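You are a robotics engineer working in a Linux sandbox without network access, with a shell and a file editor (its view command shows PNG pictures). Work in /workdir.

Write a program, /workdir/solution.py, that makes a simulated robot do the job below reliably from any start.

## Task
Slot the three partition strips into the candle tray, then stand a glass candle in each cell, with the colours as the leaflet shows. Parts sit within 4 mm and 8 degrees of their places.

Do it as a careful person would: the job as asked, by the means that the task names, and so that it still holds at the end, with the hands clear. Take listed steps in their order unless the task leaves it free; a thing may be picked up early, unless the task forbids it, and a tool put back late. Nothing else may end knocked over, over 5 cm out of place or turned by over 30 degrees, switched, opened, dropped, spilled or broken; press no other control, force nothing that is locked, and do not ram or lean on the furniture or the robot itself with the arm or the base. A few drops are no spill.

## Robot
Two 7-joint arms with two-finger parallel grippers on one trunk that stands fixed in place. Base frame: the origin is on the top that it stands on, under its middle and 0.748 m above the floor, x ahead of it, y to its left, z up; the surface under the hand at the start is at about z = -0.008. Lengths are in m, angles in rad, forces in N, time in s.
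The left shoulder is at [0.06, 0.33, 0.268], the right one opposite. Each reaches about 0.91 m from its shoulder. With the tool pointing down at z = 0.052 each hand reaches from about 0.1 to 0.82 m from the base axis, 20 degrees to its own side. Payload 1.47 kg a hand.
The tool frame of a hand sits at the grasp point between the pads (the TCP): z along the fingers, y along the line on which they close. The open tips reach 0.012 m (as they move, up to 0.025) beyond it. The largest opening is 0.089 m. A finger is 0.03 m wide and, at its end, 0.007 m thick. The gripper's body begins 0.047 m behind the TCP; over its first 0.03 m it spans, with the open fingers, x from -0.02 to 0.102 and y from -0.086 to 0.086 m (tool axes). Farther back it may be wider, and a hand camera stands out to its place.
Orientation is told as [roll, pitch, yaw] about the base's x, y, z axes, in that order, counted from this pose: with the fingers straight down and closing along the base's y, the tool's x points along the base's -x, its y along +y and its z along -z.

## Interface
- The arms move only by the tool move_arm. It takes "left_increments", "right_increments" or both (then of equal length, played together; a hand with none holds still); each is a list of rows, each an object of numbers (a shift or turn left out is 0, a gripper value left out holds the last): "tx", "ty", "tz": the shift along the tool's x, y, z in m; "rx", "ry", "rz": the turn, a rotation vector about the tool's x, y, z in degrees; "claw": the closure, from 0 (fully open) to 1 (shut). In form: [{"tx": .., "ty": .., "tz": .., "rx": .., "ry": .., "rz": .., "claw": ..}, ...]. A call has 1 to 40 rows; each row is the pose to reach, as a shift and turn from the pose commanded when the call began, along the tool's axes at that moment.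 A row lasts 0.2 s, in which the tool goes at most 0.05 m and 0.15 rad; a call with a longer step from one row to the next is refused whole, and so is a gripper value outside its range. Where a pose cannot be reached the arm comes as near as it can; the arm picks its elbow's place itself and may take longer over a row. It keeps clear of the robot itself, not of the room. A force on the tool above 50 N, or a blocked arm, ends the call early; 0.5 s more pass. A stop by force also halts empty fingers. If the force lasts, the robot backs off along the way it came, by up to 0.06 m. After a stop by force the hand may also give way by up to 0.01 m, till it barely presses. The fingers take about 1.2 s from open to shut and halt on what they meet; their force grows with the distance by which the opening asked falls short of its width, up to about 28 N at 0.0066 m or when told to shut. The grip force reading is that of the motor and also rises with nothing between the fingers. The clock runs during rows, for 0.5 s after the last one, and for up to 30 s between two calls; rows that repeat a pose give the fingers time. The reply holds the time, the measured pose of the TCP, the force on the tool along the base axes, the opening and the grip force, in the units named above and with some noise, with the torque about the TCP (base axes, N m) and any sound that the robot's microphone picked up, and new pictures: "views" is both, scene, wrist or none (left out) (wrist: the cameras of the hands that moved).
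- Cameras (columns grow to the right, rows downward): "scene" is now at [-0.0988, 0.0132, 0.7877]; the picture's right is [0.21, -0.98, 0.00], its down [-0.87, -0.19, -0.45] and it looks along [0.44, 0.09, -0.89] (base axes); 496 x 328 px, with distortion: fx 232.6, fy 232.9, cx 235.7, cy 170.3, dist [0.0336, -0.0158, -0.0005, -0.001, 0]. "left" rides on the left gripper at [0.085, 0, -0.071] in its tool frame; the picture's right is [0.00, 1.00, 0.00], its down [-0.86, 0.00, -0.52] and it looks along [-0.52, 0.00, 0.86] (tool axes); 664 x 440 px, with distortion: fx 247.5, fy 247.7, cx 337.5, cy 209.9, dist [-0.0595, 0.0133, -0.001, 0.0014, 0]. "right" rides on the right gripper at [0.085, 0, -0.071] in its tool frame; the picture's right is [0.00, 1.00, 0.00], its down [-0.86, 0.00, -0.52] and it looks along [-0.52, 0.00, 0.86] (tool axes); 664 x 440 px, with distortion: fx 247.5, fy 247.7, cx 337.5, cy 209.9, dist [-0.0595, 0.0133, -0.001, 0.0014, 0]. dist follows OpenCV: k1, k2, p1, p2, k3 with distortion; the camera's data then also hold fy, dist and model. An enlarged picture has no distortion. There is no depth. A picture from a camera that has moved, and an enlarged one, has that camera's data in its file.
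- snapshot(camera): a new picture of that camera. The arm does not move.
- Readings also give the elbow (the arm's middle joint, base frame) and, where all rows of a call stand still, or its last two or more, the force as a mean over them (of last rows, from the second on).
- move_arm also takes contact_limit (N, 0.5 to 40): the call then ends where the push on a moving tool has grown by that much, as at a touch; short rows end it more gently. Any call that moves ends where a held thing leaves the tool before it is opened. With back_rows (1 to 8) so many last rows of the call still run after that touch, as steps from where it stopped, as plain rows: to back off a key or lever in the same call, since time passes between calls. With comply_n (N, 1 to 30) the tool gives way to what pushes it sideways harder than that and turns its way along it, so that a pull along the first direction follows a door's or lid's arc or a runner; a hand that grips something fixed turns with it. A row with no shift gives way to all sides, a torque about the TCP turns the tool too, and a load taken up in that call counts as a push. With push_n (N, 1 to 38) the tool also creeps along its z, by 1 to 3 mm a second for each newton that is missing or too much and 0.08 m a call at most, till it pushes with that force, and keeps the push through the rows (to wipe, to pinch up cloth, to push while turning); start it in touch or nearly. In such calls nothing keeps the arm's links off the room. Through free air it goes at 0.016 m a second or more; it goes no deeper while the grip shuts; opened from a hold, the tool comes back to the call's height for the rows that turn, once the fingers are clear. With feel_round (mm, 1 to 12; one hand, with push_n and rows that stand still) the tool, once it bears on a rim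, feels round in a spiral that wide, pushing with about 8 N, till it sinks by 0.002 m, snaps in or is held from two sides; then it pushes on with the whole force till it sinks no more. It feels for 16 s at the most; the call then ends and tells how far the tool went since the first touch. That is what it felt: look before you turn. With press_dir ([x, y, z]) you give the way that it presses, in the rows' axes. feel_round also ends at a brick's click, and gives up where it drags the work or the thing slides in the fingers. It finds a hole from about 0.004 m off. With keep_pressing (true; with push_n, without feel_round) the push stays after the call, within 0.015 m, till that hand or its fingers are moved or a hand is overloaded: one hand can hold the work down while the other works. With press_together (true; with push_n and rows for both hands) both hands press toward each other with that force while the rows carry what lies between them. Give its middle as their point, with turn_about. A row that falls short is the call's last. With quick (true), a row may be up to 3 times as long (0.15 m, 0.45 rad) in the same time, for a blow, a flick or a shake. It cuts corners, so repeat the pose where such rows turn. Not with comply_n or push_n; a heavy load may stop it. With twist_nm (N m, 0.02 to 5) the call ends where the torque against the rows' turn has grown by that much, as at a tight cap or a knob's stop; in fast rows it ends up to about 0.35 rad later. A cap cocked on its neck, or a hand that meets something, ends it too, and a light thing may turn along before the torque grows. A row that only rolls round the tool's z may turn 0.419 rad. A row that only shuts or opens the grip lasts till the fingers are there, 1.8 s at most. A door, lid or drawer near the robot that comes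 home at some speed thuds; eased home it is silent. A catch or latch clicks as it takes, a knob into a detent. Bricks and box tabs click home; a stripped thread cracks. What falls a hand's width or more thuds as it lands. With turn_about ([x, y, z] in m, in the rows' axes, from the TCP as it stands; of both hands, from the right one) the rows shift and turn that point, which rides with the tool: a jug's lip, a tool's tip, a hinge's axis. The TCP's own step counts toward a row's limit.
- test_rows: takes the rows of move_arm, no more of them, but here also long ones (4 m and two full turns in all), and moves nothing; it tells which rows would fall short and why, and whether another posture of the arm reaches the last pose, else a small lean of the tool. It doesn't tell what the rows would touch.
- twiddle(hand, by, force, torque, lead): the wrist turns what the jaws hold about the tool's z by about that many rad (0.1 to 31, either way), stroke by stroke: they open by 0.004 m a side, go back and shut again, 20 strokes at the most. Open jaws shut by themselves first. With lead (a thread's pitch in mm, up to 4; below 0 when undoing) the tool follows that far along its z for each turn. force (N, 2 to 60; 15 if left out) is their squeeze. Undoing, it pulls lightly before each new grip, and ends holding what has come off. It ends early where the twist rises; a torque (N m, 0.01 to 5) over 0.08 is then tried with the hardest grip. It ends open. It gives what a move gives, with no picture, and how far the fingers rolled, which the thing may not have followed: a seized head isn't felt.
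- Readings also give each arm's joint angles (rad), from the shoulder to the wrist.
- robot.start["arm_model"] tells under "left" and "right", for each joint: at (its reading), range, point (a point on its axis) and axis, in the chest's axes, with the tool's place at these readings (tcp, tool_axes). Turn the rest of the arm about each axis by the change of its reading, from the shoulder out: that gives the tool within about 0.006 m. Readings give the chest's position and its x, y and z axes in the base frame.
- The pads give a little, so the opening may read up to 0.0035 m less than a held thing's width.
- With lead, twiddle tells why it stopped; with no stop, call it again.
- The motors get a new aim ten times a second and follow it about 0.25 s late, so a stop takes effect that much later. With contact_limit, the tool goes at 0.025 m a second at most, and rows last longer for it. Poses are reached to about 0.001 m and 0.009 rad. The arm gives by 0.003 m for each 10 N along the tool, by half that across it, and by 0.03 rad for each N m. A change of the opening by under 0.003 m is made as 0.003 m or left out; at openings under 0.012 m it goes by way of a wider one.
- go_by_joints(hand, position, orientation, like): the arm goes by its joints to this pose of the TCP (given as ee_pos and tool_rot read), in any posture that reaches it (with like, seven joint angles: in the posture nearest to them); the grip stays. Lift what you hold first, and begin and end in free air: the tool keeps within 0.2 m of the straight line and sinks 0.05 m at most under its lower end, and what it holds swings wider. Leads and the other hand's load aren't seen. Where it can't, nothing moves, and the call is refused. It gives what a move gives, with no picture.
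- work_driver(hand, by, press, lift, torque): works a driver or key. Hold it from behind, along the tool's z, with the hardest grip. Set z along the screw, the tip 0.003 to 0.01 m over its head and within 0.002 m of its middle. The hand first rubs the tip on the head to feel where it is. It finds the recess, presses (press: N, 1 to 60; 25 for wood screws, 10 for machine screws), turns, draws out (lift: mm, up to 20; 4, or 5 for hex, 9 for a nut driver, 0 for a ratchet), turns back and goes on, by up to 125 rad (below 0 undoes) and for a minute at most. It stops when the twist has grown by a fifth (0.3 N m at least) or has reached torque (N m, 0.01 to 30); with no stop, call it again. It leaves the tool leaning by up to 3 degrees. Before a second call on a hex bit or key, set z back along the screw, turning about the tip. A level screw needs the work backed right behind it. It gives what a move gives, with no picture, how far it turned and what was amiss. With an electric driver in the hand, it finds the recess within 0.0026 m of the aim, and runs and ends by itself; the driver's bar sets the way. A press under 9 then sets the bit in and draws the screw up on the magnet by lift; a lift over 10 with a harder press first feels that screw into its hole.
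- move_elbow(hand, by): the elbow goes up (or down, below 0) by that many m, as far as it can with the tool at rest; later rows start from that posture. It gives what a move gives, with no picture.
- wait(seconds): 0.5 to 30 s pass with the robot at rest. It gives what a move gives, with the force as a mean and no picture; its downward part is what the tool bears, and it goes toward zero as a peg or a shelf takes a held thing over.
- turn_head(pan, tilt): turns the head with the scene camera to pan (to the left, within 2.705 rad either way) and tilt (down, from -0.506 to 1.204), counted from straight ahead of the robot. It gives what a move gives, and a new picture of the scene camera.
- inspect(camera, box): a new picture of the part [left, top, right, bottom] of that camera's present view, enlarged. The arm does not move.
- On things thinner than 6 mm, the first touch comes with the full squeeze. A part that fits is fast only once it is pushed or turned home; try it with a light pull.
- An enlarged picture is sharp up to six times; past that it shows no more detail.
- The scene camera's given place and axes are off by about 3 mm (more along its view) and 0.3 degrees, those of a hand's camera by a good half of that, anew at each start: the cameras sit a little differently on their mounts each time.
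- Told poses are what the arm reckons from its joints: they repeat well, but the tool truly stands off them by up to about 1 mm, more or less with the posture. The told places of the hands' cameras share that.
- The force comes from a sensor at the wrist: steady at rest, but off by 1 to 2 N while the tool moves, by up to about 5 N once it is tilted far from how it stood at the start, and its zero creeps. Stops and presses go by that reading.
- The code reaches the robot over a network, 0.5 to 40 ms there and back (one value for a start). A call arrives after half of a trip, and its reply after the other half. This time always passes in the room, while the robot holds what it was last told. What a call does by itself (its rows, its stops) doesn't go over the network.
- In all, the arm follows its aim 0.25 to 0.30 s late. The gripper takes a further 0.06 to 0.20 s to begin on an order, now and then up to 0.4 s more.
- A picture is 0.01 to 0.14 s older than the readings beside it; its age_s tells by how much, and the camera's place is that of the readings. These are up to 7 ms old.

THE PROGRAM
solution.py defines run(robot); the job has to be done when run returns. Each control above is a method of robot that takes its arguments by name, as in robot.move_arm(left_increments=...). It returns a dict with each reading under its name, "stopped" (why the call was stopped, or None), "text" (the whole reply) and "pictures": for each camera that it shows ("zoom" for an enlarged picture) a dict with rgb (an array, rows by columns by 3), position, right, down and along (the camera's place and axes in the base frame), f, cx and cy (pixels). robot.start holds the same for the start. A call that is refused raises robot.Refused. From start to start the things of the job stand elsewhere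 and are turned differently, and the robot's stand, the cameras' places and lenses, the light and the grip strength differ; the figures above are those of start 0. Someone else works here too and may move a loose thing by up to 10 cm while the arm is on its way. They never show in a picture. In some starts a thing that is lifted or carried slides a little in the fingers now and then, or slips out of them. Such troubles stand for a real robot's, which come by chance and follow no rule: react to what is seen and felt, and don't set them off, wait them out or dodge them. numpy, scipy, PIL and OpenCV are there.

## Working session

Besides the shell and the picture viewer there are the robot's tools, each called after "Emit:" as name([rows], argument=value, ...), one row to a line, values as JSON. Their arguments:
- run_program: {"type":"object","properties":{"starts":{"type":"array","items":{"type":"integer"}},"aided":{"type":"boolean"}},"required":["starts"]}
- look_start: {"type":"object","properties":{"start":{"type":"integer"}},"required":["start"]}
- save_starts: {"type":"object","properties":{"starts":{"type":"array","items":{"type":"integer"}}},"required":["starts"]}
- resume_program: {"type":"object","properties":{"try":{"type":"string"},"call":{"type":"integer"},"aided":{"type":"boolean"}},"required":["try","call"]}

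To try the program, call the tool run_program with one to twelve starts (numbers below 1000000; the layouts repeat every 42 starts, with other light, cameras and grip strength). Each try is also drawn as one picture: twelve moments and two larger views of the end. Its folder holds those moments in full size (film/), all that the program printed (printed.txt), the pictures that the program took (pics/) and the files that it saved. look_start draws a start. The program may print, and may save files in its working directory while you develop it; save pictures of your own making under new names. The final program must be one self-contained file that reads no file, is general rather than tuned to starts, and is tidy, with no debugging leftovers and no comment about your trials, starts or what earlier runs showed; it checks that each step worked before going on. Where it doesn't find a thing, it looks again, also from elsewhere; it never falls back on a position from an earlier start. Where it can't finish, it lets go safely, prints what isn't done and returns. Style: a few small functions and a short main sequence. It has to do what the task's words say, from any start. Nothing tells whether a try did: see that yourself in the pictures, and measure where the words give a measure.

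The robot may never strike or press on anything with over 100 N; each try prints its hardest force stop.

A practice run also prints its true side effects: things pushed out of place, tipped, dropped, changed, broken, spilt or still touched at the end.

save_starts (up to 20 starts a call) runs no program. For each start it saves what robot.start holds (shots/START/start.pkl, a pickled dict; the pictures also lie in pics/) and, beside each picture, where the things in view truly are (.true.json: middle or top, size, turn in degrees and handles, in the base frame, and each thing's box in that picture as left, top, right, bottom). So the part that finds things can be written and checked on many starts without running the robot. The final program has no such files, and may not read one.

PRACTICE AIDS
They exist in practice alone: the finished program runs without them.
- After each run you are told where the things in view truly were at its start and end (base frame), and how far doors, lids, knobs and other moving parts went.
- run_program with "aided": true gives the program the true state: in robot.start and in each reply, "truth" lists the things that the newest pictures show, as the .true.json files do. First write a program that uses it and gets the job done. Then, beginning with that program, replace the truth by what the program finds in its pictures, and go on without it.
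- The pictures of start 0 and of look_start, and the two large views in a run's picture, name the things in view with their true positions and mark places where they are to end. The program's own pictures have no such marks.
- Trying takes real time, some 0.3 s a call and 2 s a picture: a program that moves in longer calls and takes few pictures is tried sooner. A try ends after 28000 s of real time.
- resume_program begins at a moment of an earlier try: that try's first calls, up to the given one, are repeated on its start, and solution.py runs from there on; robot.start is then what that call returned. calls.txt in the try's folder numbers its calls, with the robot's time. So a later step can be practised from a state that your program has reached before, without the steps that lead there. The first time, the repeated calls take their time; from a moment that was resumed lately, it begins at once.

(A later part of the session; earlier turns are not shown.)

```bash
cd /workdir && cat src/3_vision.py
```

```text
# -------------------------------------------------------------------- vision

class View:
    """A picture with its camera. The fix is how that sits off its told place: a shift and a turn."""

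    def __init__(self, picture, fix=(0.0,) * 6):
        told = np.array([picture[axis] for axis in ("right", "down", "along")]).T
        self.rgb = picture["rgb"]
        self.place = picture["position"] + told @ fix[:3]
        self.axes = told @ Rotation.from_rotvec(fix[3:]).as_matrix()
        self.lens = np.array([(picture["f"], 0, picture["cx"]),
                              (0, picture.get("fy", picture["f"]), picture["cy"]), (0, 0, 1)])
        self.dist = np.array(picture.get("dist", np.zeros(5)), float)
        self.hidden = np.zeros(self.rgb.shape[:2], np.uint8)

    def project(self, points):
        x, y, z = np.moveaxis((points - self.place) @ self.axes, -1, 0)
        z = np.maximum(z, 0.4 * np.hypot(x, y))
        x, y, (k1, k2, p1, p2, k3) = x / z, y / z, self.dist
        r2 = x * x + y * y
        gain = 1 + r2 * (k1 + r2 * (k2 + r2 * k3)) + 2 * (p1 * y + p2 * x)
        return np.stack([x * gain + p2 * r2, y * gain + p1 * r2], -1) @ self.lens[:2, :2] + self.lens[:2, 2]

    def at_height(self, pixel, z):
        """The point at a height that a pixel shows, or a far one where it looks above that."""
        ray = self.axes @ [*cv2.undistortPoints(np.array([[pixel]], float), self.lens, self.dist)[0, 0], 1]
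        return self.place + ray * (z - self.place[2]) / min(ray[2], -0.01)

    def without(self, bodies):
        """The same view with what these convex bodies cover left out."""
        view = copy(self)
        view.hidden = self.hidden.copy()
        for body in bodies:
            cv2.fillConvexPoly(view.hidden, cv2.convexHull(self.project(body).round().astype(np.int32)), 1)
        return view

    def shade(self, kind):
        """A grey picture in which such a thing's top is bright; nan where it is hidden."""
        return np.where(self.hidden, np.nan, self.rgb @ np.array(TINT[kind], np.float32))

    def colours(self, points):
        pixels = self.project(points)
        return np.stack([sample(self.rgb[..., band], pixels) for band in range(3)], -1)


def sample(image, pixels):
    """The image at these pixels; nan outside it."""
    return ndimage.map_coordinates(image, np.moveaxis(pixels[..., ::-1], -1, 0), np.float32, order=1, cval=np.nan)


def dots(sides, spacing):
    """Points along some sides, and each one's direction."""
    shares = [np.linspace(0, 1, int(norm(b - a) / spacing) + 9)[2:-2, None] for a, b in sides]
    return (np.vstack([a + share * (b - a) for (a, b), share in zip(sides, shares)]),
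            np.vstack([(b - a) / norm(b - a) + 0 * share for (a, b), share in zip(sides, shares)]))


def outline(thing, eye):
    """Points and directions of a thing's top edges and of the foot of sides that face the eye, bright on the right."""
    length, width, height = SIZE[thing.kind]
    if thing.kind in COLOURS:
        return np.vstack([circle(width / 2), circle(WAX_RADIUS)]), np.cross(np.vstack([circle(1), -circle(1)]), UP)
    if thing.kind in STRIPS:
        height -= SIZE["rack"][2] - GROOVE_FLOOR
    eye, outer = (eye - thing.top) @ rz(thing.yaw) / thing.scale, rectangle(length, width)
    feet = [(a - UP * height, b - UP * height) for a, b in outer if np.cross(UP, b - a) @ (eye - a) > 0.008 * norm(b - a)]
    telling = {"tray": rectangle(length - 2 * WALL, width - 2 * WALL)[:, ::-1], "rack": []}.get(thing.kind, outer[::2])
    return dots([*outer, *feet, *telling, *telling], 0.008)


def find_edges(view, image, points, ways, reach):
    """The pixel of the best bright-to-dark step near each point (or nan), its direction and if it is in view."""
    at = view.project(points)
    along = view.project(points + 0.001 * ways) - at
    across = along[:, ::-1] * [1, -1] / (norm(along)[:, None] + 1e-12)
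    steps = np.arange(-reach - 1.5, reach + 1.6, 0.5)
    profile = np.mean([sample(image, (at + aside * along)[:, None] + steps[:, None] * across[:, None])
                       for aside in (-1, 0, 1)], 0)
    fall = -ndimage.gaussian_filter1d(profile, 2, order=1, mode="nearest", truncate=2)
    best = 3 + np.nan_to_num(fall * np.exp(-0.5 * (steps / reach) ** 2))[:, 3:-3].argmax(1)
    for _ in range(2):
        best += np.nan_to_num([fall[np.arange(len(at)), best + i] for i in (-1, 0, 1)]).argmax(0) - 1
    before, peak, after = (fall[np.arange(len(at)), best + i] for i in (-1, 0, 1))
    good = (peak > 1.2) & (peak >= before) & (peak > after)
    shift = steps[best] + 0.25 * (after - before) / np.where(good, 2 * peak - before - after, np.nan)
    return at + shift[:, None] * across, across, np.isfinite(profile).all(1)


def align(model, images, slack, reaches):
    """Parameters that lay a model's outlines on the images' edges, and which points match and are in view.

    The model gives a view, points and directions for each image; slack is how far each parameter may be off.
    """
    guess = np.zeros(len(slack) + 1)

    def misses(x):
        pixels = np.vstack([view.project(points) for view, points, _ in model(x[:-1] * slack)])
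        return np.nan_to_num(((pixels - edges) * across).sum(1) + 0.25 * x[-1], nan=100)

    for reach in reaches:
        edges, across, in_view = map(np.concatenate, zip(*[
            find_edges(view, image, *lines, reach) for (view, *lines), image in zip(model(guess[:-1] * slack), images)]))
        miss, step = misses(guess), 0 * guess
        slopes = np.array([misses(guess + nudge) - miss for nudge in np.eye(len(guess)) / 100]) * 100
        for spread in (reach, reach / 2, reach / 4, reach / 5, reach / 5):
            weighted = slopes / (1 + ((miss + step @ slopes) / spread) ** 2)
            step = -np.linalg.solve(weighted @ slopes.T + 0.3 * np.eye(len(guess)), weighted @ miss + 0.3 * guess)
        guess = guess + step
    return guess[:-1] * slack, abs(misses(guess)) < 0.7, in_view


@dataclass
class Sighting:
    """A thing as a view shows it. It agrees with the view if the score is above 0."""
    thing: Thing
    score: float
    pinned: bool

    def __bool__(self):
        return bool(self.pinned and self.score > 0.03)


def fit(thing, view, rise=0.0, growth=0.0):
    """Lays a thing's outline on the edges near it; rise and growth tell how unsure its height and scale are."""
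    points, ways = outline(thing, view.place)

    def moved(x):
        return Thing(thing.kind, thing.top + x[:3], thing.yaw + x[3], thing.scale + x[4])

    slack = np.array([0.004, 0.004, rise, 0.0 if thing.kind in COLOURS else 0.04, growth])
    x, matched, in_view = align(lambda x: [(view, moved(x).at(points), ways @ rz(moved(x).yaw).T)],
                                [view.shade(thing.kind)], slack, (5, 4, 3, 2))
    return Sighting(moved(x), matched.mean() - 0.6 * in_view.mean(),
                    np.linalg.eigvalsh(ways[matched, :2].T @ ways[matched, :2])[0] > 2.5)


def track(thing, view, rise=0.001, growth=0.0):
    """The best fit of a thing that may be some millimetres off its place."""
    best = fit(thing, view, rise, growth)
    for shift in circle(0.005, 6) if best.score < 0.25 else []:
        trial = fit(replace(thing, top=thing.top + shift), view, rise, growth)
        if trial.score > best.score + 0.015:
            best = trial
    return best


def camera_fix(shots):
    """How a hand's camera sits off its told place, from pictures of the open fingers and their tool poses."""
    points, ways = dots(np.vstack([FINGER_EDGES, FINGER_EDGES[:, ::-1] * [1, -1, 1]])[:, ::-1], 0.006)
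    return align(lambda fix: [(View(picture, fix), tcp + points @ axes.T, ways @ axes.T) for picture, tcp, axes in shots],
                 [picture["rgb"].mean(2) for picture, _, _ in shots],
                 np.array([0.0015, 0.0015, 0.003, 0.003, 0.003, 0.003]), (14, 8, 4, 2))[0]


def search(view, kind, z, scales):
    """The likeliest places for the tray or the rack in a view, given the height of its top."""
    cell, half = 0.004, 32
    ground = np.stack(np.broadcast_arrays(np.arange(-0.4, 0.8, cell), np.arange(-0.9, 0.9, cell)[:, None], z), -1)
    flat = np.log(sample(view.shade(kind), view.project(ground)) + 20)
    slope = np.nan_to_num(np.dstack([cv2.Sobel(flat, -1, 1, 0), cv2.Sobel(flat, -1, 0, 1)]))
    slope /= norm(slope)[..., None] + 0.6
    found = []
    for scale, yaw in product(scales, np.arange(48) * np.pi / 48):
        points, ways = np.array(outline(Thing(kind, 0 * UP), UP)) @ rz(yaw).T
        columns, rows = (scale * points[:, :2] / cell + half).round().astype(int).T
        pattern = np.zeros((2 * half + 1, 2 * half + 1, 2), np.float32)
        np.add.at(pattern, (rows, columns), np.cross(ways, UP)[:, :2])
        _, score, _, (column, row) = cv2.minMaxLoc(cv2.matchTemplate(slope, pattern, cv2.TM_CCORR))
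        found.append((score, Thing(kind, ground[row + half, column + half], yaw, scale)))
    return [thing for _, thing in sorted(found, key=lambda entry: -entry[0])[:6]]


def pale_discs(view):
    """Column, row and area of the pale ellipses in a view."""
    pale = cv2.resize(cv2.GaussianBlur(view.rgb, (0, 0), 0.6).min(2), None, fx=2, fy=2, interpolation=cv2.INTER_CUBIC)
    discs = []
    for shade in range(40, 250, 10):
        for contour in cv2.findContours((pale > shade).astype(np.uint8), cv2.RETR_LIST, cv2.CHAIN_APPROX_NONE)[0]:
            area = -cv2.contourArea(contour, True)
            if area > 80:
                middle, (short, long), _ = cv2.fitEllipse(contour)
                middle = np.array(middle) / 2 - 0.25
                if (short > 0.3 * long and abs(np.pi * short * long / 4 / area - 1) < 0.025
                        and all(norm(middle - disc[:2]) > short / 4 for disc in discs)):
                    discs.append(np.array([*middle, area / 4]))
    return np.array(discs).reshape(-1, 3)


def hues(rgb, white=np.ones(3)):
    """How much redder than green, and how much greener than blue, some colours are beside a white."""
    logs = np.log(rgb + 8) - np.log(white + 8)
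    return logs[..., 0] - logs[..., 1], logs[..., 1] - logs[..., 2]


def colour_of(view, glass, wax):
    """The colour that points on a glass agree on, if they do."""
    warm, sunny = hues(view.colours(glass), np.median(view.colours(wax), axis=0))
    votes = np.mean([(warm > 0.3) & (warm > 0.4 * sunny), (sunny > 0.55) & (abs(warm) < 0.25 * sunny),
                     (warm < -0.2) & (sunny < -0.15)], 1)
    return COLOURS[votes.argmax()] if votes.max() > max(0.25, 0.7 * votes.sum()) else None


def is_wooden(thing, view):
    length, width, _ = SIZE[thing.kind]
    rim = thing.at(dots(rectangle(length - WALL, width - WALL), 0.01)[0])
    warm, sunny = hues(view.colours(rim[sample(view.hidden, view.project(rim)) == 0]))
    return np.sum((warm > 0) & (warm + sunny > 0.25)) > 0.7 * len(warm)


def glass_colour(candle, view):
    ring = circle(WAX_RADIUS + 0.0015)
    flank = ring[ring @ (view.place - candle.top) > 0.001] * 1.06 - 0.005 * UP
    return colour_of(view, candle.top + candle.scale * np.vstack([ring, flank]), candle.top + ring / 2)


def find_candles(view, discs, table, scale):
    """The upright candles whose wax is among these discs."""
    candles = []
    for disc in discs:
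        wax = view.at_height(disc[:2], table + (SIZE["red"][2] - WAX_DEPTH / 2) * scale)
        due = cv2.contourArea(view.project(wax + circle(WAX_RADIUS * scale)).astype(np.float32))
        candle = Thing("red", wax + UP * scale * WAX_DEPTH / 2, 0.0, scale)
        if 0.55 * due < disc[2] < 1.7 * due and (colour := glass_colour(candle, view)):
            candles.append(replace(candle, kind=colour))
    return candles


def find_strips(view, rack):
    """The strips that stand in the rack's grooves."""
    strips = []
    for groove in (-1, 0, 1):
        seats = [Seat("long", "rack", 0, groove)] + [Seat("short", "rack", x, groove) for x in np.linspace(-0.7, 0.7, 13)]
        best = max((fit(seat.place(rack), view) for seat in seats), key=lambda seen: seen.score)
        if best and best.score > 0.15 and is_pale(best.thing, view):
            strips.append(best.thing)
    return strips


def is_pale(strip, view):
    warm, sunny = hues(view.colours(strip.at(np.outer(np.linspace(-0.05, 0.05, 21), [1, 0, 0]))))
    return np.mean((abs(warm) < 0.2) & (abs(sunny) < 0.4)) > 0.6


def find_leaflet(view, discs, table):
    """The leaflet, placed by the six discs of its view from above, or None."""
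    for first in discs:
        near = discs[np.argsort(norm(discs[:, :2] - first[:2]))[1:6], :2]
        for right, below in permutations(near - first[:2], 2):
            cell = right[0] * below[1] - right[1] * below[0]
            gaps = norm((first[:2] + (CELLS - CELLS[0]) @ [right, -below])[:, None] - discs[:, :2])
            if not (1.3 < cell / first[2] < 4.5 and gaps.min(1).max() < 0.3 * np.sqrt(cell)):
                continue
            pixels = discs[gaps.argmin(1), :2]
            flat = np.array([view.at_height(pixel, table + 0.06) for pixel in pixels])
            yaw = np.arctan2(*(CELLS[:, 0] @ flat)[1::-1])

            def placed(x):
                return Thing("leaflet", np.array([x[0], x[1], table + x[3] * SIZE["leaflet"][2]]), x[2], x[3])

            best = optimize.least_squares(lambda x: (view.project(panel_points(placed(x), CELLS)) - pixels).ravel(),
                                          [*(flat.mean(0) - rz(yaw) @ PANEL_MIDDLE)[:2], yaw, 1.0], max_nfev=20)
            if best.fun.std() < 0.04 * np.sqrt(cell) and 0.8 < best.x[3] < 1.25:
                return placed(best.x)
    return None


def read_colours(view, leaflet):
    """The colour of the ring round each of the leaflet's six discs."""
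    ring = circle((WAX_RADIUS + 0.0014) / PITCH)[:, :2]
    return [colour_of(view, panel_points(leaflet, cell + ring), panel_points(leaflet, cell + ring / 2)) for cell in CELLS]


def hand_bodies(tcp, axes, opening):
    """Convex bodies round the fingers, their knuckles and the gripper's body."""
    tip, inner = 0.025 - 0.0125 * (opening / OPEN) ** 3, opening / 2 - 0.001
    finger = [(x, inner + y, tip - z) for x in (-0.016, 0.016) for y, z in ((0, 0), (0.011, 0), (0.015, 0.04), (0, 0.04))]
    knuckle = [(x, y, z) for x in (-0.02, 0.02)
               for y, z in ((inner, tip - 0.034), (inner + 0.022, tip - 0.034), (0.07 + inner / 2, -0.06), (0, -0.07))]
    body = [(0.02, y, z) for y in (0, 0.06) for z in (-0.054, -0.09)]
    return [tcp + np.array(shape) * [1, side, 1] @ axes.T for shape in (finger, knuckle, body) for side in (1, -1)]
```

```bash
cd /workdir && cat src/5_plan.py src/6_motion.py dev/aided.py
```

```text
# ------------------------------------------------------------------ planning

@dataclass
class Grip:
    """A way to hold a part: where its top's middle is from the TCP, in level tool axes."""
    hand: str
    tilt: float
    offset: np.ndarray

    def pose(self, top, heading):
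        return top - level(heading) @ self.offset, level(heading) @ ry(self.tilt)


def grips_for(part, hand, tilt):
    """A short strip is held beside its slot; a candle a little aside, to clear its neighbours."""
    pad, depth, aside = {"long": (0.014, 0.010, [0.0]),
                         "short": (0.014, 0.010, [-0.026, 0.026])}.get(part.kind, (0.015, 0.0075, [-0.005, 0.005]))
    return [Grip(hand, tilt, ry(tilt) @ UP * pad - np.array([x, 0, depth]) * part.scale) for x in aside]


def penalty(gap, wanted):
    return np.maximum(1 - gap / wanted, 0) ** 2


def crowding(scene, hand, q, tool_shape):
    """Cost of each posture for coming near the robot's body and the things round it."""
    centres, radii = arm_spheres(hand, q, tool_shape)
    loose = np.min([centres[..., 2] - scene.table] + [t.distance(centres) for t in scene.things()], 0)
    return (4 * penalty(body_gap(hand, centres, radii), 0.035)
            + 4 * penalty((loose - radii).min(1), 0.012)
            + penalty((scene.bulk_distance(centres) - radii).min(1), 0.04))


def best_posture(scene, hand, tcp, axes, opening=OPEN):
    """Cost and joint angles of the easiest posture for a tool pose."""
    q = postures(hand, tcp, axes)
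    if not len(q):
        return np.inf, None
    elbow_lean = link_frames(hand, q)[2][1][:, 2, 1]
    cost = (crowding(scene, hand, q, hand_shape(opening)) + 3 * elbow_lean ** 2 + 0.3 * q[:, 2] ** 2
            + 0.5 * penalty(np.minimum(q - JOINT_MIN, JOINT_MAX - q), 0.4).sum(1)
            + 0.3 * penalty(q[:, 3] - 0.7, 1.5) + 0.01 * q[:, 6] ** 2)
    return cost.min(), q[cost.argmin()]


def finger_gap(tcp, axes, opening, things):
    """Least gap between the ends of the fingers and the things beside them."""
    corners = ((0.015, 0, 0.022), (0.015, 0.007, 0.022), (0.015, 0.007, 0.01), (0.008, 0.013, 0.014), (0, 0.013, 0.014))
    outline = np.array([(i * x, j * (opening / 2 + y), z) for i, j in product((1, -1), (1, -1)) for x, y, z in corners])
    return min([t.distance(tcp + outline @ axes.T).min() for t in things], default=1.0)


def headings(scene, grip, spot, opening):
    """(cost, heading) for each way to hold a part at a spot, the best first."""
    steps = 2 if spot.kind in STRIP_LENGTH else 24
    beside = [t for t in scene.things() if t.kind in COLOURS and norm((t.top - spot.top)[:2]) > 0.02]
    ranked = []
    for heading in spot.yaw + np.arange(steps) * 2 * np.pi / steps:
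        tcp, axes = grip.pose(spot.top, heading)
        gap = finger_gap(tcp, axes, opening, beside)
        if gap > 0.002 and not scene.was_refused(grip.hand, tcp, axes):
            cost = best_posture(scene, grip.hand, tcp, axes, opening)[0] + 3 * penalty(gap, 0.012)
            ranked.append((cost, heading))
    return sorted(ranked) or [(np.inf, 0.0)]


def plan_transfer(scene, part, place):
    """Cost, grip and heading with which one hand best takes a part to a place."""
    best = np.inf, None, None
    for tilt in (0.0, 0.25, -0.25, 0.5):
        if best[0] < 4 * abs(tilt):
            break
        for grip in (g for hand in SIDE for g in grips_for(part, hand, tilt)):
            cost, heading = headings(scene, grip, part, part.width + APPROACH_GAP)[0]
            if cost < best[0]:
                cost += headings(scene, grip, place, part.width + RELEASE_GAP)[0][0] + 4 * abs(tilt)
                best = min(best, (cost, grip, heading), key=lambda plan: plan[0])
    return best


def route(scene, hand, start, goal, tool_shape):
    """Postures that lead to the goal in short hops, drawing the arm in and up if need be."""
    def drawn_in(q, bend):
        return np.array([min(q[0] + q[2], 1.35), bend[0], 0, bend[1], 0, np.pi - sum(bend), q[6]])

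    def spaced(corners, step):
        pace = np.array([1, 1, 1, 1, 0.5, 0.5, 0.3])
        return np.vstack([np.linspace(a, b, int(max(*abs(b - a) * pace, abs((b - a)[[0, 2]].sum())) / step) + 2)[1:]
                          for a, b in zip(corners, corners[1:])])

    ways = [[start, goal]]
    for bend in ((-0.4, 2.52), (-0.6, 2.25)):
        ways += [[start, drawn_in((start + goal) / 2, bend), goal],
                 [start, drawn_in(start, bend), drawn_in(goal, bend), goal]]
    costs = [crowding(scene, hand, spaced(way, 0.06), tool_shape).max() + 0.1 * len(way) for way in ways]
    return spaced(ways[int(np.argmin(costs))], 1.25)


# -------------------------------------------------------------------- motion

class Arms:
    """The robot's controls, spoken to in poses of the base frame."""

    def __init__(self, robot):
        self.robot, self.now = robot, robot.start
        self.aim = {hand: self.pose(hand) for hand in SIDE}

    def pose(self, hand):
        turn = Rotation.from_euler("xyz", self.now[hand + "_tool_rot"])
        return np.array(self.now[hand + "_ee_pos"]), turn.as_matrix() @ DOWN

    def joints(self, hand):
        return np.array(self.now[hand + "_joint angles"])

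    def opening(self, hand):
        return self.now[hand + "_gripper_width"]

    def force(self, hand):
        return np.array(self.now[hand + "_contact_force"])

    def arrived(self, hand, reply, tcp, axes):
        """Takes in a move's reply and tells whether the hand got to its aim."""
        self.now = reply
        at, turned = self.pose(hand)
        there = not reply["stopped"] and norm(at - tcp) < 0.003 and abs(turned - axes).max() < 0.025
        self.aim[hand] = (tcp, axes) if there else (at, turned)
        return there

    def rows(self, hand, tcp, axes, step):
        start, start_axes = self.aim[hand]
        shift = (tcp - start) @ start_axes
        turn = Rotation.from_matrix(start_axes.T @ axes).as_rotvec(degrees=True)
        count = min(39, int(max(norm(shift) / step, norm(turn) / 7)) + 1)
        return [dict(zip(("tx", "ty", "tz", "rx", "ry", "rz"), (np.r_[shift, turn] * part).tolist()))
                for part in [*np.arange(1, count + 1) / count, 1.0]]

    def can_reach(self, hand, tcp, axes):
        reply = self.robot.test_rows(**{hand + "_increments": self.rows(hand, tcp, axes, 0.02)})
        return "fall short" not in reply["text"]

    def line(self, hand, tcp, axes, step=0.025, opening=None, **options):
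        """Moves the tool in a straight line."""
        rows = self.rows(hand, tcp, axes, step)
        if opening is not None:
            rows[0]["claw"] = float(np.clip(1 - opening / OPEN, 0, 1))
        return self.arrived(hand, self.robot.move_arm(**{hand + "_increments": rows}, **options), tcp, axes)

    def shift(self, hand, by, **options):
        return self.line(hand, self.aim[hand][0] + by, self.aim[hand][1], **options)

    def jaws(self, hand, opening):
        row = {"claw": float(np.clip(1 - opening / OPEN, 0, 1))}
        self.now = self.robot.move_arm(**{hand + "_increments": [row]})
        return self.opening(hand)

    def hop(self, hand, q, pose=None):
        """Moves by the joints to a posture near by."""
        tcp, axes = pose or link_frames(hand, q)[-1]
        angles = Rotation.from_matrix(axes @ DOWN).as_euler("xyz")
        try:
            reply = self.robot.go_by_joints(hand=hand, position=tcp.tolist(),
                                            orientation=angles.tolist(), like=q.tolist())
        except self.robot.Refused:
            return False
        return self.arrived(hand, reply, tcp, axes)
import pickle,time
def run(robot):
    A=Arms(robot); rec=[]; t0=time.time()
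    def show(h,tag):
        r=A.now
        ex=[l for l in r['text'].split('\n') if not l.startswith(('left_','right_','clock','chest','head','left joints allow','right joints allow'))]
        print('  ',tag,r['clock'],h[0],*[r[h+k] for k in ['_ee_pos','_contact_force','_gripper_width']],(r['stopped'] or '')[:90],[e for e in ex if e!=r['stopped']] or '')
    def snap(h,tag,r=None):
        r=r or robot.snapshot(camera=h)
        rec.append(dict(tag=tag,hand=h,pic=r['pictures'][h],truth=r['truth'],now={k:v for k,v in A.now.items() if k not in('pictures','truth','text','arm_model')},keys=list(r)))
        return r['truth']
    def upd(T,th):
        name={'tray':'candle tray','long':'long partition strip','short':'short partition strip'}.get(th.kind,'glass candle')
        others=[o for o in sc.things() if o is not th]
        c=[t for t in T if t['name']==name and (th.kind=='tray' or all(norm(o.top[:2]-t['centre'][:2])>0.01 for o in others))]
        if not c: print('   not seen',th.kind); return 0
        t=min(c,key=lambda t:norm(th.top[:2]-t['centre'][:2])); d=norm(th.top[:2]-t['centre'][:2])
        if d>0.002: print('   MOVED',th.kind,round(d,4),t,A.now['clock'])
        th.top=np.array([*t['centre'][:2],t['foot_top_z'][1]])
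        if th.kind not in COLOURS: th.yaw=np.radians(t['yaw'])
        return d
    def inhand(T,h,hd,tag):
        p=A.pose(h)[0]; c=[t for t in T if t['name'].endswith(('strip','candle'))]
        t=min(c,key=lambda t:norm(p-t['centre']-[0,0,.03])); print('      held',tag,((t['centre']-p)@level(hd)).round(4),t['tilt'],t['foot_top_z'])
    def goq(h,q,pose=None,shape=None):
        shape=hand_shape(OPEN) if shape is None else shape
        way=route(sc,h,A.joints(h),q,shape)
        def hop(q,pose,depth):
            if A.hop(h,q,pose): return True
            show(h,'HOP FAIL %s -> %s'%(A.joints(h),q.round(2)))
            return depth<2 and not A.now['stopped'] and hop((A.joints(h)+q)/2,None,depth+1) and hop(q,pose,depth+1)
        return all(hop(w,pose if i==len(way)-1 else None,0) for i,w in enumerate(way))
    def park(h):
        if norm(A.pose(h)[0]-link_frames(h,PARKED)[-1][0])>0.01: goq(h,PARKED)
    def goto(h,tcp,axes,opening=OPEN,shape=None):
        park(other(h))
        c,q=best_posture(sc,h,tcp,axes,opening)
        return q is not None and goq(h,q,(tcp,axes),shape)
    sc=TScene(robot.start['truth']); T={}
    for h in SIDE: snap(h,'start',robot.start)
    try:
        for h in SIDE: park(h)
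        A.now=robot.turn_head(pan=0,tilt=1.15); snap('scene','scene',A.now)
        for h in SIDE:
            for x,y in [(0.2,0.62),(0.33,0.4),(0.27,0.02)]:
                goto(h,np.array([x,y*SIDE[h],0.3]),level(SIDE[h]*np.pi/2)); snap(h,'survey')
        for r in rec[2:]:
            for t in r['truth']: T[t['name'],tuple(t['centre'])]=t
        sc=TScene([T[k] for k in sorted(T)])
        for n,st in enumerate(STEPS):
          for attempt in range(3):
            pl=place_of(sc.tray,st); part=[p for p in sc.parts if p.kind==pl.kind][0]
            cost,g,hd=plan_transfer(sc,part,pl); h=g.hand
            print(n,part.kind,h,g.tilt,g.offset.round(4),round(cost,2),'real %.0f'%(time.time()-t0))
            tcp,axes=g.pose(part.top,hd)
            if not(goto(h,tcp+UP*0.11,axes,part.width+APPROACH_GAP)): sc.refused.append((h,tcp,axes)); print('NOGO'); continue
            if upd(snap(h,f'{n} pickhover'),part)>0.003: continue
            A.jaws(h,part.width+APPROACH_GAP)
            if not A.can_reach(h,tcp,axes): sc.refused.append((h,tcp,axes)); print('NOREACH'); continue
            A.line(h,tcp+UP*0.035,axes,views='wrist')
            if upd(snap(h,f'{n} picklow',A.now),part)>0.003: A.line(h,tcp+UP*0.11,axes); continue
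            A.line(h,tcp,axes,contact_limit=6)
            A.jaws(h,0); show(h,'grip')
            if n<3: snap(h,f'{n} gripped')
            A.line(h,tcp+UP*0.11,axes,step=0.015,views='wrist'); show(h,'lift'); inhand(snap(h,f'{n} lifted',A.now),h,hd,'lift')
            sc.parts.remove(part)
            for k in range(3):
                pl=place_of(sc.tray,st)
                hd=headings(sc,g,pl,part.width+RELEASE_GAP)[0][1]; tcp,axes=g.pose(pl.top,hd)
                shape=np.vstack([hand_shape(part.width),[0,0,0.055,0.024]])
                if A.opening(h)<part.width*0.5: break
                if not(goto(h,tcp+UP*0.11,axes,part.width,shape) and A.can_reach(h,tcp,axes)): sc.refused.append((h,tcp,axes)); print('NOGO2'); continue
                Tt=snap(h,f'{n} placehover'); inhand(Tt,h,hd,'hover')
                if upd(Tt,sc.tray)<0.003: break
                sc.packed=[place_of(sc.tray,s) for s in STEPS[:n]]
            if A.opening(h)<part.width*0.5:
                print('LOST'); A.now=robot.wait(seconds=2); show(h,'wait'); A.jaws(h,OPEN); A.shift(h,UP*0.05); print([t for t in snap(h,'lost') if t['tilt']]); snap('scene','lost'); park(h); print([t for t in snap('scene','lost') if t['tilt']]); return
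            pl=place_of(sc.tray,st); tcp,axes=g.pose(pl.top,hd)
            A.line(h,tcp+UP*(0.045 if n==0 else 0.057),axes,views='wrist'); Tt=snap(h,f'{n} placelow',A.now); inhand(Tt,h,hd,'low'); upd(Tt,sc.tray)
            if n<3: r=robot.inspect(camera=h,box=[70,35,606,390]); r['pictures'][h]=r['pictures']['zoom']; snap(h,f'{n} zoom',r)
            A.line(h,tcp+UP*0.004,axes,step=0.004,contact_limit=8); show(h,'in')
            A.line(h,tcp-UP*0.006,axes,step=0.001,contact_limit=8 if n<3 else 3,views='wrist'); show(h,'seat %.4f'%(A.pose(h)[0][2]-tcp[2])); inhand(snap(h,f'{n} seated',A.now),h,hd,'seat')
            A.jaws(h,part.width+(0.012 if n<3 else RELEASE_GAP))
            A.shift(h,UP*0.11,views='wrist'); Tt=snap(h,f'{n} after',A.now)
            upd(Tt,sc.tray); pl=place_of(sc.tray,st); t=min([t for t in Tt if t['name']!='candle tray'],key=lambda t:norm(pl.top[:2]-t['centre'][:2])); print('      END',(t['centre'][:2]-pl.top[:2]).round(4),round(t['foot_top_z'][0]-sc.table,4),t['tilt'])
            sc.packed.append(pl); break
        for h in SIDE:
            for x,y in [(0.27,0.02)]:
                goto(h,np.array([x,y*SIDE[h],0.3]),level(SIDE[h]*np.pi/2)); snap(h,'endsurvey')
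        park(h)
    finally:
        pickle.dump(rec,open('rec.pkl','wb')); print('real',time.time()-t0); print(' '*1500+'.')
```

```bash
cd /workdir && cat dev/lib.py dev/t2.py dev/t3.py dev/t_show.py
```

```text
import sys,time; sys.path.insert(0,'/workdir/dev')
from common import *
for f in sorted(glob.glob('/workdir/src/*.py')): exec(compile(open(f).read(),f,'exec'))
np.set_printoptions(precision=2,suppress=True,linewidth=200)
RUNS={0:'008_start0',**{s:f'009_start{s}' for s in (1,3,7,8,12,15,16,18)},**{s:f'010_start{s}' for s in (5,14,20,23,29)}}
def tool(r): h=r['hand']; return np.array(r['now'][h+'_ee_pos']),Rotation.from_euler('xyz',r['now'][h+'_tool_rot']).as_matrix()@DOWN
def loadrec(s):
    rec=pickle.load(open(f'/workdir/runs/{RUNS[s]}/rec.pkl','rb'))
    fix={h:camera_fix([(r['pic'],*tool(r)) for r in rec if r['hand']==h and r['tag'] in('start','survey','cal')][:2]) for h in SIDE}; fix['scene']=np.zeros(6)
    return rec,fix
NAMES={'candle tray':'tray','long partition strip':'long','short partition strip':'short','glass candle':'red','leaflet':'leaflet'}
def tthings(T,sc):
    return [Thing(NAMES[t['name']],np.array([*t['centre'][:2],t['centre'][2]+t['size'][2]/2]),np.radians(t['yaw']),sc if t['name']!='leaflet' else t['size'][0]/.42) for t in T if t['name'] in NAMES]
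def tscale(rec): t=[t for r in rec for t in r['truth'] if t['name']=='candle tray'][0]; return (t['size'][0]+t['size'][1])/(.1807+.1254),t['centre'][2]-t['size'][2]/2
def draw(v,things,k=1,label=''):
    im=v.rgb[:,:,::-1].copy(); im[v.hidden>0]=im[v.hidden>0]//2+np.array([60,0,60],np.uint8); im=cv2.resize(im,None,fx=k,fy=k,interpolation=cv2.INTER_CUBIC)
    for t in things:
        P=panel_points(t,CELLS) if t.kind=='leaflet' else t.at(outline(t,v.place)[0])
        c={'red':(0,0,255),'yellow':(0,255,255),'blue':(255,0,0)}.get(t.kind,(255,0,255))
        for p in v.project(P): cv2.circle(im,(int((p[0]+.5)*k),int((p[1]+.5)*k)),1 if k>1 else 0,c,-1)
    cv2.putText(im,label,(5,15),0,0.5,(0,0,255),1); return im
def mkview(r,fix):
    v=View(r['pic'],fix[r['hand']])
    return v if r['hand']=='scene' else v.without(hand_bodies(*tool(r),r['now'][r['hand']+'_gripper_width']))
exec(open('dev/lib.py').read())
ims=[]
for s in [0,1,3,7,8,12,15,16,18]:
    rec,fix=loadrec(s); sc,table=tscale(rec); print(s)
    TT=[t for r in rec[:9] for t in tthings(r['truth'],sc)]; tray=[t for t in TT if t.kind=='tray'][0]; L=[t for t in TT if t.kind=='long'][0]; LF=[t for r in rec for t in tthings(r['truth'],sc) if t.kind=='leaflet'][0]
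    sh=min([t for t in TT if t.kind=='short'],key=L.apart); rack=Thing('rack',np.r_[sh.top[:2],table+.02*sc],L.yaw,sc)
    for i,r in enumerate(rec[:9]):
        v=mkview(r,fix); out=''; t0=time.time(); D=pale_discs(v); lf=find_leaflet(v,D,table); C=find_candles(v,D,table,sc)
        if lf: out+='LF %.0f %.1f %.2f %s'%(lf.apart(LF)*1000,np.degrees(wrap(lf.yaw-LF.yaw)),lf.scale/LF.scale,''.join((c or '-')[0] for c in read_colours(v,lf)))
        out=out.ljust(26)+' '.join('%s%.0f/%.2f'%(c.kind[0],1000*min(c.apart(t) for t in TT if t.kind=='red'),c.scale/sc) for c in C).ljust(54)
        w=v.without([tray.corners()]+[c.corners() for c in C])
        c=[fit(c,w,rise=.004) for c in search(w,'rack',table+.02*sc,(sc,))]; B=max(c,key=lambda c:c.score); m,t=B.score,B.thing
        S=find_strips(v,t) if B else []
        out+='rack %.2f %s d %4.0f z %3.0f '%(m,is_wooden(t,w),t.apart(rack)*1000,(t.top[2]-rack.top[2])*1000)+' '.join('%s%.0f'%(c.kind[0],1000*min(c.apart(t) for t in TT if t.kind==c.kind)) for c in S)
        e=v.place-t.top; ob=norm(e[:2])/e[2]
        bad=[c.kind for c in C if min(c.apart(t) for t in TT if t.kind=='red')>.012 and LF.distance(c.top)>.04]
        if S or bad or (B and t.apart(rack)<.02): print('  ',i,r['hand'][0],len(C),bad or '',out[out.index('rack'):],'ob %.1f'%ob)
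        if s==16 and i>2: ims.append(draw(w,C+S+[t]+([lf] if lf else [])))
grid(ims,3,'view/a.png')
exec(open('dev/lib.py').read())
rng=np.random.default_rng(0); ims=[]; ST={}
def jit(t): return replace(t,top=t.top+np.r_[rng.normal(0,.0025,2),0],yaw=t.yaw+rng.normal(0,.01))
for s in [0,1,3,8,12,15,16,18]:
    rec,fix=loadrec(s); sc,table=tscale(rec); last=None
    for r in rec[9:]:
        if r['tag'].split()[-1] not in('placehover','placelow','after','pickhover','picklow'): continue
        n,tag=r['tag'].split(); n=int(n); v=mkview(r,fix); TT=tthings(r['truth'],sc); tcp,ax=tool(r)
        part=min([t for t in TT if t.kind not in('tray','leaflet')],key=lambda t:norm((t.top-tcp)*[1,1,.2]))
        if tag.startswith('pick'):
            T=part; T.top[2]=table+sc*(SIZE[T.kind][2]+(.006 if n<3 else 0)); w=v
            if n<3:
                if n==0: RK=Thing('rack',np.r_[min([t for t in TT if t.kind=='short'],key=T.apart).top[:2],table+.02*sc],T.yaw,sc)
                R=track(jit(RK),v); F=find_strips(v,R.thing)
                if tag=='picklow': F=[last]
                elif len(F)!=3-n or R.score<.12: print(s,r['tag'],'rack',round(R.score,2),R.pinned,[f.kind for f in F])
                S=fit(min(F,key=T.apart),v)
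            else:
                C=[c for c in find_candles(v,pale_discs(v),table,sc) if c.apart(T)<.01]
                if not C and tag=='pickhover': print(s,r['tag'],'no candle')
                S=track(jit(replace(T,kind=glass_colour(T,v))),v,rise=.001)
        else:
            T=[t for t in TT if t.kind=='tray']
            if not T: continue
            T=T[0]; T.top[2]=table+sc*.0383
            w=v.without([t.corners(.5) for t in TT if t.kind=='red']+([part.corners()] if tag!='after' else []))
            S=track(jit(T),w,rise=.001)
        m,t=S.score,S.thing
        d=(t.top-T.top)@ax*1000; key=(tag,'strip' if n<3 else 'candle')
        rel=(t.top-last.top)@ax*1000 if tag.endswith('low') else d*0
        ST.setdefault(key,[]).append([*d,*rel,np.degrees(wrap(t.yaw-(last if tag.endswith('low') else T).yaw,np.pi)),t.scale/sc*100-100,m]); last=t
        if norm(rel)>50: ST[key].pop()
        elif not S or norm(rel[:2])>1: print(s,r['tag'],round(m,2),S.pinned,d,rel); ims.append(draw(w,[t],1,f'{s} {r["tag"]}'))
for k,a in ST.items(): print(k,np.mean(a,0)[[0,1,2,3,4,5,8]],np.std(a,0)[[0,1,2,3,4,5,8]])
grid(ims[:9],3,'view/a.png')
import sys; sys.path.insert(0,'dev')
from common import *
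run=sys.argv[1]; n=int(sys.argv[2]); tags=sys.argv[3:]
rec=pickle.load(open(f'runs/{run}/rec.pkl','rb'))
ims=[]
for r in rec:
    if r['tag'] in tags:
        im=np.ascontiguousarray(r['pic']['rgb'][:,:,::-1]); im=cv2.resize(im,(664,440)); cv2.putText(im,r['tag']+' '+r['hand'],(5,15),0,0.5,(0,0,255),1); ims.append(im)
while len(ims)%n: ims.append(ims[0]*0)
cv2.imwrite('view/a.png',np.vstack([np.hstack(ims[i:i+n]) for i in range(0,len(ims),n)]))
```

```bash
cd /workdir && cat dev/common.py dev/grid.py && ls runs runs/009_start1 && sed -n 1,60p runs/009_start1/printed.txt | cut -c1-200
```

```text
import pickle,json,numpy as np,cv2,sys,glob,os
sys.path.insert(0,'/workdir/dev')
from grid import grid
def load(s): return pickle.load(open(f'/workdir/shots/{s}/start.pkl','rb'))
def truth(s):
    T={}
    for c in ['scene','left','right']:
        for t in json.load(open(f'/workdir/shots/{s}/pics/000_{c}.true.json'))['things']:
            T[(t['name'],tuple(t['centre']))]=t
    return list(T.values())
def pic(path):
    p=json.load(open(path[:-4]+'.json')); p={k:(np.array(v) if isinstance(v,list) else v) for k,v in p.items()}
    p['rgb']=cv2.imread(path)[:,:,::-1].copy(); return p
def proj(p,P):
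    R=np.array([p['right'],p['down'],p['along']]); q=(np.asarray(P,float)-p['position'])@R.T
    x=q[...,0]/q[...,2]; y=q[...,1]/q[...,2]
    k1,k2,p1,p2,k3=p.get('dist',np.zeros(5)); r2=x*x+y*y; g=1+k1*r2+k2*r2*r2
    return np.stack([p['f']*(x*g+2*p1*x*y+p2*(r2+2*x*x))+p['cx'],p.get('fy',p['f'])*(y*g+p1*(r2+2*y*y)+2*p2*x*y)+p['cy']],-1)
def ray(p,uv):
    K=np.array([[p['f'],0,p['cx']],[0,p.get('fy',p['f']),p['cy']],[0,0,1.]])
    n=cv2.undistortPoints(np.array(uv,float).reshape(-1,1,2),K,np.array(p.get('dist',np.zeros(5)),float)).reshape(-1,2)
    return np.c_[n,np.ones(len(n))]@np.array([p['right'],p['down'],p['along']])
def onz(p,uv,z):
    d=ray(p,uv); return p['position']+d*((z-p['position'][2])/d[:,2:3])
import sys,cv2,numpy as np
def grid(ims,n,out=None):
    h=max(i.shape[0] for i in ims); w=max(i.shape[1] for i in ims)
    ims=[cv2.copyMakeBorder(i,0,h-i.shape[0],0,w-i.shape[1],0) for i in ims]
    while len(ims)%n: ims.append(ims[0]*0)
    g=np.vstack([np.hstack(ims[i:i+n]) for i in range(0,len(ims),n)])
    if out: cv2.imwrite(out,g)
    return g
if __name__=='__main__':
    grid([cv2.imread(f) for f in sys.argv[3:]],int(sys.argv[2]),sys.argv[1])
runs:
002_start1
004_start0
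005_start0
006_start15
007_start1
008_start0
009_start1
009_start12
009_start15
009_start16
009_start18
009_start3
009_start7
009_start8
010_start14
010_start20
010_start23
010_start29
010_start5

runs/009_start1:
calls.txt
film
film.png
pics
printed.txt
rec.pkl
solution.py
0 long left 0.0 [0.    0.    0.004] 0.65 real 35
   grip 59.3 l [0.2952, 0.3931, 0.0513] [2.4, -0.3, 0.2] 0.0032  
   lift 61.7 l [0.2948, 0.3927, 0.1612] [-0.4, 0.0, 0.2] 0.0028  
      held lift [0.0003 0.0002 0.0272] 0 [0.111, 0.157]
      held hover [ 0.0011 -0.0001  0.0269] 0 [0.109, 0.155]
      held low [ 0.0009 -0.0006  0.0267] 0 [0.044, 0.09]
   in 68.1 l [0.2133, 0.1691, 0.0531] [0.0, 0.0, 0.2] 0.0028  
   seat -0.0003 70.5 l [0.2137, 0.1685, 0.0486] [-0.1, 0.1, 0.9] 0.0028 stopped in row 10 (left hand): the force on the tool changed by as much as was asked; the  
      held seat [ 0.0001 -0.0006  0.0266] 0 [-0.001, 0.045]
      END [0.001 0.   ] 0.004 0
1 short right 0.0 [0.026 0.    0.004] 0.32 real 71
NOGO
1 short right 0.25 [0.0295 0.     0.0036] 1.19 real 76
   grip 95.9 r [0.2143, 0.3664, 0.0507] [-0.4, -0.1, 0.3] 0.0028  
   lift 98.3 r [0.2136, 0.3664, 0.161] [-0.2, -0.2, 0.2] 0.0028  
      held lift [0.0296 0.0004 0.027 ] 0 [0.111, 0.157]
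      held hover [ 0.0294 -0.0003  0.0274] 0 [0.108, 0.154]
      held low [ 0.0298 -0.      0.0272] 0 [0.055, 0.101]
   in 105.3 r [0.1783, 0.1489, 0.0527] [-0.4, -0.1, 0.3] 0.0028  
   seat 0.0002 107.8 r [0.1778, 0.1491, 0.0487] [-0.3, 0.0, 1.0] 0.0028 stopped in row 10 (right hand): the force on the tool changed by as much as was asked; the 
      held seat [ 0.0291 -0.0003  0.0267] 0 [-0.001, 0.045]
      END [-0.0005 -0.0011] 0.004 0
2 short left 0.0 [0.026 0.    0.004] 0.82 real 112
   grip 133.4 l [0.2558, 0.4207, 0.0509] [0.3, 0.3, 0.0] 0.0032  
   lift 135.8 l [0.2558, 0.421, 0.1613] [0.1, 0.3, -0.4] 0.0028  
      held lift [ 0.026  -0.0001  0.0273] 0 [0.111, 0.157]
      held hover [ 0.0254 -0.0006  0.0301] 4 [0.102, 0.155]
      held low [ 0.0251 -0.0001  0.0306] 4 [0.049, 0.102]
   in 145.6 l [0.2325, 0.137, 0.0823] [0.2, 0.0, 0.0] 0.0028 stopped in row 8 (left hand): the force on the tool changed by as much as was asked; the c 
   seat 0.0329 147.4 l [0.2326, 0.1366, 0.0818] [-0.2, 0.3, 1.7] 0.0028 stopped in row 6 (left hand): the force on the tool changed by as much as was asked; the c 
      held seat [ 0.0255 -0.0001  0.0308] 4 [0.024, 0.079]
      END [0.0005 0.0021] 0.013 15
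3 yellow right 0.0 [-0.005   0.      0.0075] 0.1 real 154
   grip 171.1 r [0.1462, -0.0677, 0.0704] [-0.3, 0.1, 0.5] 0.0473  
   lift 173.4 r [0.146, -0.0672, 0.181] [0.2, 0.2, -1.6] 0.0473  
      held lift [-0.0049  0.0004  0.042 ] 0 [0.105, 0.174]
      held hover [-0.0046  0.0006  0.0413] 0 [0.108, 0.176]
      held low [-0.0047  0.0003  0.0415] 0 [0.056, 0.124]
   in 180.4 r [0.2227, 0.2027, 0.0867] [-0.3, 0.5, -0.1] 0.0473 stopped in row 15 (right hand): the force on the tool changed by as much as was asked; the 
   seat 0.0122 181.6 r [0.2228, 0.2027, 0.0867] [0.1, 0.3, 0.2] 0.0473 stopped in row 3 (right hand): the force on the tool changed by as much as was asked; the  
      held seat [-0.0047  0.0006  0.0417] 0 [0.011, 0.079]
      END [0.0009 0.0015] 0.004 0
4 red left -0.25 [-0.0087  0.      0.007 ] 1.31 real 188
   grip 213.4 l [0.1031, -0.2171, 0.07] [0.4, -0.4, -0.1] 0.0479  
   lift 215.8 l [0.1032, -0.2167, 0.1804] [-0.2, -0.5, -2.0] 0.0479  
      held lift [-0.0088  0.0001  0.0414] 0 [0.105, 0.173]
      held hover [-0.0097  0.0002  0.0409] 0 [0.108, 0.177]
      held low [-0.0091  0.0004  0.041 ] 0 [0.056, 0.124]
   in 223.7 l [0.1752, 0.2082, 0.0775] [0.2, -0.6, -1.7] 0.0479  
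   seat -0.0002 225.5 l [0.176, 0.2078, 0.0738] [-0.1, -0.6, -0.3] 0.0479 stopped in row 6 (left hand): the force on the tool changed by as much as was asked; the c 
      held seat [-0.0095 -0.0002  0.0408] 0 [-0.001, 0.067]
      END [-0.001   0.0002] 0.004 0
5 blue right 0.0 [-0.005   0.      0.0075] 0.03 real 229
   grip 248.3 r [0.232, -0.0259, 0.0706] [0.5, 0.2, 0.2] 0.0479  
   lift 250.7 r [0.2315, -0.0265, 0.1809] [0.3, 0.2, -1.3] 0.0479  
      held lift [-0.0051  0.0001  0.0419] 0 [0.105, 0.173]
      held hover [-0.0059  0.0001  0.0422] 0 [0.107, 0.176]
      held low [-0.0053 -0.0005  0.0424] 0 [0.055, 0.123]
   in 258.7 r [0.2794, 0.1796, 0.0784] [0.3, 0.3, -1.4] 0.0479  
   seat 0.0007 260.6 r [0.2796, 0.18, 0.0752] [0.4, 0.3, 0.2] 0.0479 stopped in row 7 (right hand): the force on the tool changed by as much as was asked; the  
```

```bash
cd /workdir && python dev/t_show.py 009_start3 3 start scene survey && ls runs/009_start3
```

```text
calls.txt
film
film.png
pics
printed.txt
rec.pkl
solution.py
```

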